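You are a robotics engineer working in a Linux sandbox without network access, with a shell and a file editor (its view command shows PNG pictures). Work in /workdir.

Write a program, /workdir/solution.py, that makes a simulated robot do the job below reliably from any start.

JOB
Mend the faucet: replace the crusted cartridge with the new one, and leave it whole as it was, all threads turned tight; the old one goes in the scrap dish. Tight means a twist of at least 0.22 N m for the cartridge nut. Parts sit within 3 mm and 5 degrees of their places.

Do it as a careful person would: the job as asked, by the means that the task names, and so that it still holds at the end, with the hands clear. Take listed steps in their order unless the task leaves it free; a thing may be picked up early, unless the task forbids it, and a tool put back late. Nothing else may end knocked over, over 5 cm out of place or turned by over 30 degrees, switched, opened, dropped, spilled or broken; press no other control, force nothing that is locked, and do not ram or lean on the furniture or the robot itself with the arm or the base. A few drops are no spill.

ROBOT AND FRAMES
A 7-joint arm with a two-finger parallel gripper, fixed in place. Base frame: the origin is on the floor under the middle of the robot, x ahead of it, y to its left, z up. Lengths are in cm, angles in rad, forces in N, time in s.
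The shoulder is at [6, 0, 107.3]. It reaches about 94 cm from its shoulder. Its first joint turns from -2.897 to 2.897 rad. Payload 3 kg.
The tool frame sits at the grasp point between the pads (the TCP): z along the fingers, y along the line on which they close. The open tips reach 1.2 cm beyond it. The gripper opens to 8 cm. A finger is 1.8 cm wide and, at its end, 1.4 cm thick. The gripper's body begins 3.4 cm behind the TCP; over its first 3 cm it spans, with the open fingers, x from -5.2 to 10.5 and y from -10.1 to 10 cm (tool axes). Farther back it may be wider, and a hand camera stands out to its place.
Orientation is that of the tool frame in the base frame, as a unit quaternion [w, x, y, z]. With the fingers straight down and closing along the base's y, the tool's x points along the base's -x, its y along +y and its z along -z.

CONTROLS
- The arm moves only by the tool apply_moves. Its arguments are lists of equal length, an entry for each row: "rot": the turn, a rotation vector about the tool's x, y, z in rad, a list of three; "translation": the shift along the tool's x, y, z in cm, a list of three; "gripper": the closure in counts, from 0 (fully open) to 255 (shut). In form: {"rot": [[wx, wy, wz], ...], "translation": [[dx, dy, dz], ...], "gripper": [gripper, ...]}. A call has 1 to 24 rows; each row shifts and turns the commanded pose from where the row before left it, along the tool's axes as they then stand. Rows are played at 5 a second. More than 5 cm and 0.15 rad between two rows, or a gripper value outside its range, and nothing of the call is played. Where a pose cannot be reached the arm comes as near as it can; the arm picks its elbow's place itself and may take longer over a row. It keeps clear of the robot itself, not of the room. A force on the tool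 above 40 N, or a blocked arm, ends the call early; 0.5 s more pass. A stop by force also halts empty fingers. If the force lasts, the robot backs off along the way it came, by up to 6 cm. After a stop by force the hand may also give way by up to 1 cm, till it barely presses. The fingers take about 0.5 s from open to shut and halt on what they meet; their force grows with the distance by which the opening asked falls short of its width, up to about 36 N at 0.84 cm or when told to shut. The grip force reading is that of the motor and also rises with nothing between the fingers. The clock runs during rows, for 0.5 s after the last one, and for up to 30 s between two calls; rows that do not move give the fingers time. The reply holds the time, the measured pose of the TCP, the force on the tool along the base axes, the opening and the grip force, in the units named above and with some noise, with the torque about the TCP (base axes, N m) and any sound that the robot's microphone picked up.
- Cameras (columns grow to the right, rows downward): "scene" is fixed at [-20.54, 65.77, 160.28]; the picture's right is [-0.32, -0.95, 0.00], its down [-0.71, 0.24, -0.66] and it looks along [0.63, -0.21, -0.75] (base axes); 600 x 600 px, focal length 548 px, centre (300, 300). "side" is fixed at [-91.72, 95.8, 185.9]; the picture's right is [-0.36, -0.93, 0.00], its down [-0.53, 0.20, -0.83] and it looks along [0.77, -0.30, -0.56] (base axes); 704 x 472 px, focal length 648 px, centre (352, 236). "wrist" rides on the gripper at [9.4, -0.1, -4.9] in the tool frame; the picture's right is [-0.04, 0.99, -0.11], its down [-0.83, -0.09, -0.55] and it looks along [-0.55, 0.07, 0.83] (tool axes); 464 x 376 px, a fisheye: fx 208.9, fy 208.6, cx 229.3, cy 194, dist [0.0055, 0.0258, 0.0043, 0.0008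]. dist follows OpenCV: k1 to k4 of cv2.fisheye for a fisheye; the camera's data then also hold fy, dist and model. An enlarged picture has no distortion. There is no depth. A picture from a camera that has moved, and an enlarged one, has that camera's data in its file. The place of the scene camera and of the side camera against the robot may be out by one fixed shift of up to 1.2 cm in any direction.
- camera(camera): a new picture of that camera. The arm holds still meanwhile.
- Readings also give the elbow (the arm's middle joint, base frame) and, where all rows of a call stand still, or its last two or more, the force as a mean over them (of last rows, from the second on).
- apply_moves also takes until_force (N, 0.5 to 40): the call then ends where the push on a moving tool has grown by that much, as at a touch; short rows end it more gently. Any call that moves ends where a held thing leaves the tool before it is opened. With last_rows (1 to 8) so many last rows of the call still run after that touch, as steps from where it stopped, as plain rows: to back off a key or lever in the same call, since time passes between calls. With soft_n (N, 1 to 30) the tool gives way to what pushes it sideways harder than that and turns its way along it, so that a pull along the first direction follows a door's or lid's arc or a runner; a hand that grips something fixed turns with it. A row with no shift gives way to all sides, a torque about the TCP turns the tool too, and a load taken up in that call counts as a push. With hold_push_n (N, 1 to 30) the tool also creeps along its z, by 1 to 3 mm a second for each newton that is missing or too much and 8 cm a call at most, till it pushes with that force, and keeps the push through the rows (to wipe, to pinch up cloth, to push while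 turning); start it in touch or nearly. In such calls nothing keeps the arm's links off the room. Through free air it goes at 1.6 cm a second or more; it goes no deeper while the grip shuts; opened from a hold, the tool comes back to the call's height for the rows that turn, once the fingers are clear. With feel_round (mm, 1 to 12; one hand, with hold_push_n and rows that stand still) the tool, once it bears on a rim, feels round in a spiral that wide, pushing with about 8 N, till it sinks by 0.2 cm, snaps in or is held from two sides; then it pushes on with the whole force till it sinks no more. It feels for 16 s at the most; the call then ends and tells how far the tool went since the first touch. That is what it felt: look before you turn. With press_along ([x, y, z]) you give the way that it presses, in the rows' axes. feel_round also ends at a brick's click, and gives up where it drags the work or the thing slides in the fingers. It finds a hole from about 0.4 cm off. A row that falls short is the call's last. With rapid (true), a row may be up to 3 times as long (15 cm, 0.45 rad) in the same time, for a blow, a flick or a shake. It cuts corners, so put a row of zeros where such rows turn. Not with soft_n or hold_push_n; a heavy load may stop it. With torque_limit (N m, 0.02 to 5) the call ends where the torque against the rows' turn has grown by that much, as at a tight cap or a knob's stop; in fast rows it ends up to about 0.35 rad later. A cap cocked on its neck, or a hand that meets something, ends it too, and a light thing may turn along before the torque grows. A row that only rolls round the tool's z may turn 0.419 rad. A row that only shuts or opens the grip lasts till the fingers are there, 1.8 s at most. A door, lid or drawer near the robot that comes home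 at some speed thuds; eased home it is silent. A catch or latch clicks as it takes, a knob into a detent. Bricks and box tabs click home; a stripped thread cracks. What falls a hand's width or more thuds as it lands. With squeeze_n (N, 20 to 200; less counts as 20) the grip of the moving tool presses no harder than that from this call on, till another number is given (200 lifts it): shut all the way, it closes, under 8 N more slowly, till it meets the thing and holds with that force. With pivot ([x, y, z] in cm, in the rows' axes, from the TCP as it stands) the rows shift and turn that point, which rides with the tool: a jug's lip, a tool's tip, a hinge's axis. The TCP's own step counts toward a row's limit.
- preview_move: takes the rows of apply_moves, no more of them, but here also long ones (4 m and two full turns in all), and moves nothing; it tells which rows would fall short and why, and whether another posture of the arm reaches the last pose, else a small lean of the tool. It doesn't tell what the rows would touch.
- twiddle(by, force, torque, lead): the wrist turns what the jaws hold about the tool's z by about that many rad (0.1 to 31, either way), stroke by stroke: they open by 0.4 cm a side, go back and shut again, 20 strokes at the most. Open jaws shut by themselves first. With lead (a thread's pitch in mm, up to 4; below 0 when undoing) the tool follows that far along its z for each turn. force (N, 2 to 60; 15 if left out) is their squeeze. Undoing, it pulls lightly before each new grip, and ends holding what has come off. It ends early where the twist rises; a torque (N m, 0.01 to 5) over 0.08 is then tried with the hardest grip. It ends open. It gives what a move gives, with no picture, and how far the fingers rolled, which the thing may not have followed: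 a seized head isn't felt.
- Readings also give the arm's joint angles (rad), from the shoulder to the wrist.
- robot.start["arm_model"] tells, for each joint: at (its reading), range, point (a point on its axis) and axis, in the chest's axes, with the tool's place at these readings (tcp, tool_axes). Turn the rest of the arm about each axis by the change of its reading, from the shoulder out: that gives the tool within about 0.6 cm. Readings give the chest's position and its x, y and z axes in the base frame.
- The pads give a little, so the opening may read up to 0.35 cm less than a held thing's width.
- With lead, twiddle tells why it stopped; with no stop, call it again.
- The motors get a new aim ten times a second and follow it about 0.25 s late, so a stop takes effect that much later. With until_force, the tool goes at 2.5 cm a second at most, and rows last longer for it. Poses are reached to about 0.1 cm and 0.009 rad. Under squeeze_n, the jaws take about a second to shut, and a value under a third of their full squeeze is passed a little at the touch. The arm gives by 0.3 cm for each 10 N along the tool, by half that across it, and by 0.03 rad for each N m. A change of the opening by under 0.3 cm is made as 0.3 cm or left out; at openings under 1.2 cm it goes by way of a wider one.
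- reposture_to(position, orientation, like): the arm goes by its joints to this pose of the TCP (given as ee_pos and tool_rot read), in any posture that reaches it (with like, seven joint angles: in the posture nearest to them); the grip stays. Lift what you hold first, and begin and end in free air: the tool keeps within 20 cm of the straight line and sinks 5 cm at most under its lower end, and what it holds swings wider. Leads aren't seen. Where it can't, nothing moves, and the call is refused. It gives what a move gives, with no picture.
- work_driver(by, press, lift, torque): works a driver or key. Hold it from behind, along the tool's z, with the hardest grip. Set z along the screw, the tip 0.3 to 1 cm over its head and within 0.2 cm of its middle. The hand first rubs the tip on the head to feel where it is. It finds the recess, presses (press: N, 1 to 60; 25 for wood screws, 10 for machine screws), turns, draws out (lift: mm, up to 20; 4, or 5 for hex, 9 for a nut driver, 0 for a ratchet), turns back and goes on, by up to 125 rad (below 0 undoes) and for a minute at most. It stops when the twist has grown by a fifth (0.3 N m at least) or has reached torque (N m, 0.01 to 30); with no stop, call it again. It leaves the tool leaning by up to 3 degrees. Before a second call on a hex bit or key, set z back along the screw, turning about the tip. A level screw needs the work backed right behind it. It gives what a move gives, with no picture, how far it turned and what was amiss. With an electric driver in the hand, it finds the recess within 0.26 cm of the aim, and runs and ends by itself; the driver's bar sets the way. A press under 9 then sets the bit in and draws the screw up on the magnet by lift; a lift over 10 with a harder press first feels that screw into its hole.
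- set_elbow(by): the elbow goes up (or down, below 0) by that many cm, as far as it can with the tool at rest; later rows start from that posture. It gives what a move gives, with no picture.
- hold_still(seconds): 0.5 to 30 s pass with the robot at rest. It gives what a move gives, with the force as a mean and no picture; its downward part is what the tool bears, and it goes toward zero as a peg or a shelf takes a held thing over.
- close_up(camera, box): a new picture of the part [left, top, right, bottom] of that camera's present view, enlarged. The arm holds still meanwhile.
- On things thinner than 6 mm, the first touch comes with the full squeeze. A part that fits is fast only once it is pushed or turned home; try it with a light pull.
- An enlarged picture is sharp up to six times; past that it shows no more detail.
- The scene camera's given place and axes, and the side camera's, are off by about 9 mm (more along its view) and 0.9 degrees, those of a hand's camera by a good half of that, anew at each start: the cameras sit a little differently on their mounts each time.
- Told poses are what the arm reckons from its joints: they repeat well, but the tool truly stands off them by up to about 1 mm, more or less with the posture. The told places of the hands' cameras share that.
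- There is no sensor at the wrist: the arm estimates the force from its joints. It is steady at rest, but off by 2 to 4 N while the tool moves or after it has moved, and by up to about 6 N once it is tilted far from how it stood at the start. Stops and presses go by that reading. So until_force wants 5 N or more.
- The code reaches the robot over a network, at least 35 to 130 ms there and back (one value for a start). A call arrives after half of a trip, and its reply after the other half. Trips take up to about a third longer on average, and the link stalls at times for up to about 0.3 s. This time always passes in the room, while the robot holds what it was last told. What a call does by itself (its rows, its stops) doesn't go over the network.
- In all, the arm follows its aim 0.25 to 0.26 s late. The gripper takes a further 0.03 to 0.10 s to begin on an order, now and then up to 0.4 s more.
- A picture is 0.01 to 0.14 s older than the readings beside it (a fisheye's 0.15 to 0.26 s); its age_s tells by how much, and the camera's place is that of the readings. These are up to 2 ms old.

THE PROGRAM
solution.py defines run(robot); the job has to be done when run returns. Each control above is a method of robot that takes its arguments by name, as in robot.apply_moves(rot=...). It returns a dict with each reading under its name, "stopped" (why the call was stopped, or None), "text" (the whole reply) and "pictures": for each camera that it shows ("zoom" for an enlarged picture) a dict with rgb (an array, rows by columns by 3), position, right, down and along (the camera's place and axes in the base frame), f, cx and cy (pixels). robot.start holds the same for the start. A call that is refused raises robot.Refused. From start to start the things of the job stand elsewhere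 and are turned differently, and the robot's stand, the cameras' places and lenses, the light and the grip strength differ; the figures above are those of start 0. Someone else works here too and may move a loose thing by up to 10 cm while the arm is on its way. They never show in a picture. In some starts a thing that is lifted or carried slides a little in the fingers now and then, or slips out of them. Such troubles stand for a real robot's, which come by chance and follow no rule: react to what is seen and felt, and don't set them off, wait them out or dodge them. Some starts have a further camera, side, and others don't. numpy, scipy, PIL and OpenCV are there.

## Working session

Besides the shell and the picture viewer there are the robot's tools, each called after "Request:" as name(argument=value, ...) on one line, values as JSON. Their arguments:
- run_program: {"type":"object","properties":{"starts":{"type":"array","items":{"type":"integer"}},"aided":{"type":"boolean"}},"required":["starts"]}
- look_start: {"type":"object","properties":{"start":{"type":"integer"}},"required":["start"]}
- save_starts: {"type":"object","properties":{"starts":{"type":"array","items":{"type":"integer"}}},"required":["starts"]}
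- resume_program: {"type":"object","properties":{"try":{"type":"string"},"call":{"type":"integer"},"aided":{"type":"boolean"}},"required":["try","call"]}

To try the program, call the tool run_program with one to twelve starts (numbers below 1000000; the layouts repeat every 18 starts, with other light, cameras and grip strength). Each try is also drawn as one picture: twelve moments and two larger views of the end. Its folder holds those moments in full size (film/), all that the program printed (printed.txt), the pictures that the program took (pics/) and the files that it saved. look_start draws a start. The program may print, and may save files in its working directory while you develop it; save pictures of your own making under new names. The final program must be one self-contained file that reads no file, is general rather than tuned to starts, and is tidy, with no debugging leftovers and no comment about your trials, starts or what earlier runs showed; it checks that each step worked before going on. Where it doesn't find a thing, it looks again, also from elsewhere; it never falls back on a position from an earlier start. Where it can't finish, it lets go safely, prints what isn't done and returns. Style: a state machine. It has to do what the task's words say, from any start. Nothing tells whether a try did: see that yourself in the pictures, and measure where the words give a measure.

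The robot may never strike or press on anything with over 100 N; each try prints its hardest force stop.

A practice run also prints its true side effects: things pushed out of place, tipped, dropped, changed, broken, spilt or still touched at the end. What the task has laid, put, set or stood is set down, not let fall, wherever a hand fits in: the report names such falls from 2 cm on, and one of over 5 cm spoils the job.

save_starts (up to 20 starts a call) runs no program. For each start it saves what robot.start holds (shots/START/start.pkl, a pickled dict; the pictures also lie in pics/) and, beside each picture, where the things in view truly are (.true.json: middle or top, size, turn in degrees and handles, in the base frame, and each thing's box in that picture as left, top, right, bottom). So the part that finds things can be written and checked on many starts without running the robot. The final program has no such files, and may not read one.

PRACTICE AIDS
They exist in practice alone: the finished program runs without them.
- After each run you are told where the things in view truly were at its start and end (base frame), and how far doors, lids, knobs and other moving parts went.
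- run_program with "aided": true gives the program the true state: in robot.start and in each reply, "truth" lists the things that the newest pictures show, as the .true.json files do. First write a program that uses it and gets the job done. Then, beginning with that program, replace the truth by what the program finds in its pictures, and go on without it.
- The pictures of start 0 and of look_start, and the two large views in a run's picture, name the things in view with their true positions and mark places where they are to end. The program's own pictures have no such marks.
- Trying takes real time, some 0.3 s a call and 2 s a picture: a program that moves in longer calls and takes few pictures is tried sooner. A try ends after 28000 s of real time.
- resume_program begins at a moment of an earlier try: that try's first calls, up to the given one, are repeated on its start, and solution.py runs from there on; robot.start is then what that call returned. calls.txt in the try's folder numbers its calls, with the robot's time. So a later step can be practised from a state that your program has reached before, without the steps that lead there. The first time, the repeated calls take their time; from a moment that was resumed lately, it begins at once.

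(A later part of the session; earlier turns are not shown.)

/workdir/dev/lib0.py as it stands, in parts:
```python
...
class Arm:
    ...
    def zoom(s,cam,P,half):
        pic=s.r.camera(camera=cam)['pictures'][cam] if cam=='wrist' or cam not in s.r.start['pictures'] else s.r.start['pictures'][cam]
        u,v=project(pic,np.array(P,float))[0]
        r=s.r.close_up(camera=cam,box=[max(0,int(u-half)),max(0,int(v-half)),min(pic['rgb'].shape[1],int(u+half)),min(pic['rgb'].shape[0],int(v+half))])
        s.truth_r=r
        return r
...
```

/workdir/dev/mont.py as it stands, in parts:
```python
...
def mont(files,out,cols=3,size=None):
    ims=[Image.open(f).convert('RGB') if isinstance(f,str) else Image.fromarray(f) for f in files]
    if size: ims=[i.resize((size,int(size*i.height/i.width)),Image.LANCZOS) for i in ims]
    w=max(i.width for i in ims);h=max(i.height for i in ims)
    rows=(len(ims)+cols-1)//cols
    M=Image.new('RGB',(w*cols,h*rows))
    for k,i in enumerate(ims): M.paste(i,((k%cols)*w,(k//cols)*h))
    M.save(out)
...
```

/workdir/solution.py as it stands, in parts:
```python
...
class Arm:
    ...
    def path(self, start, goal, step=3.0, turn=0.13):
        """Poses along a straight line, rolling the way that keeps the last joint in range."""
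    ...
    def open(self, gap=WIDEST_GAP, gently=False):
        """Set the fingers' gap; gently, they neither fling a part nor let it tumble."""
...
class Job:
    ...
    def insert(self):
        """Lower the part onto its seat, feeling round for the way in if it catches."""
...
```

```bash
cd /workdir && python3 - <<'E'
import glob,sys,numpy as np
from PIL import Image
sys.path.insert(0,'dev'); from mont import mont
def red(f):
    a=np.asarray(Image.open(f).convert('RGB')).astype(float); return (a[...,0]>1.8*a[...,1]).mean()
out=[max(glob.glob(f'runs/{r}/pics/*zoom.png'),key=red) for r in ('095_start282','096_start286')]
z=sorted(glob.glob('runs/095_start278/pics/*zoom.png')); out+=[z[-10],z[-9],z[-5],z[-1]]
mont(out,'/tmp/m.png',6,220)
E
cmp solution.py dev/clean_v8.py && cmp solution.py runs/096_start296/solution.py && echo same; grep -n "[^._a-z]open(\|pickle\|truth\|imwrite\|\.save\|import " solution.py; grep -c slipped runs/09[56]_*/printed.txt | grep -v ":0"
```

```text
same
11:import copy
12:import math
13:from dataclasses import dataclass
14:from enum import Enum, auto
15:from functools import cached_property, lru_cache
16:from itertools import chain
17:from operator import itemgetter
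19:import cv2
20:import numpy as np
21:from scipy import ndimage
22:from scipy.optimize import least_squares
23:from scipy.spatial.transform import Rotation
1037:    def open(self, gap=WIDEST_GAP, gently=False):
runs/095_start274/printed.txt:2
runs/095_start276/printed.txt:4
runs/096_start285/printed.txt:2
runs/096_start288/printed.txt:1
runs/096_start289/printed.txt:1
runs/096_start295/printed.txt:2
```

View /tmp/m.png

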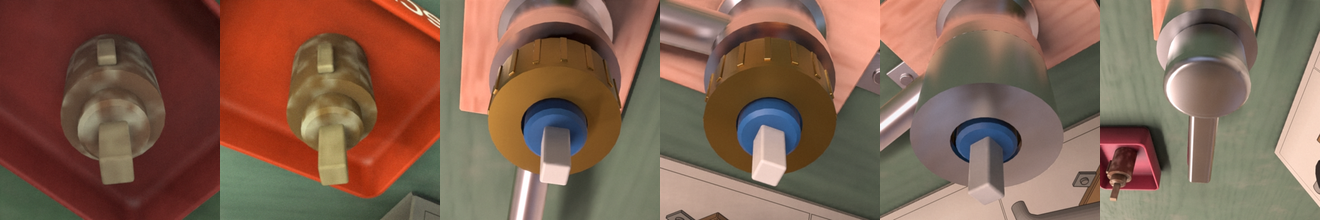

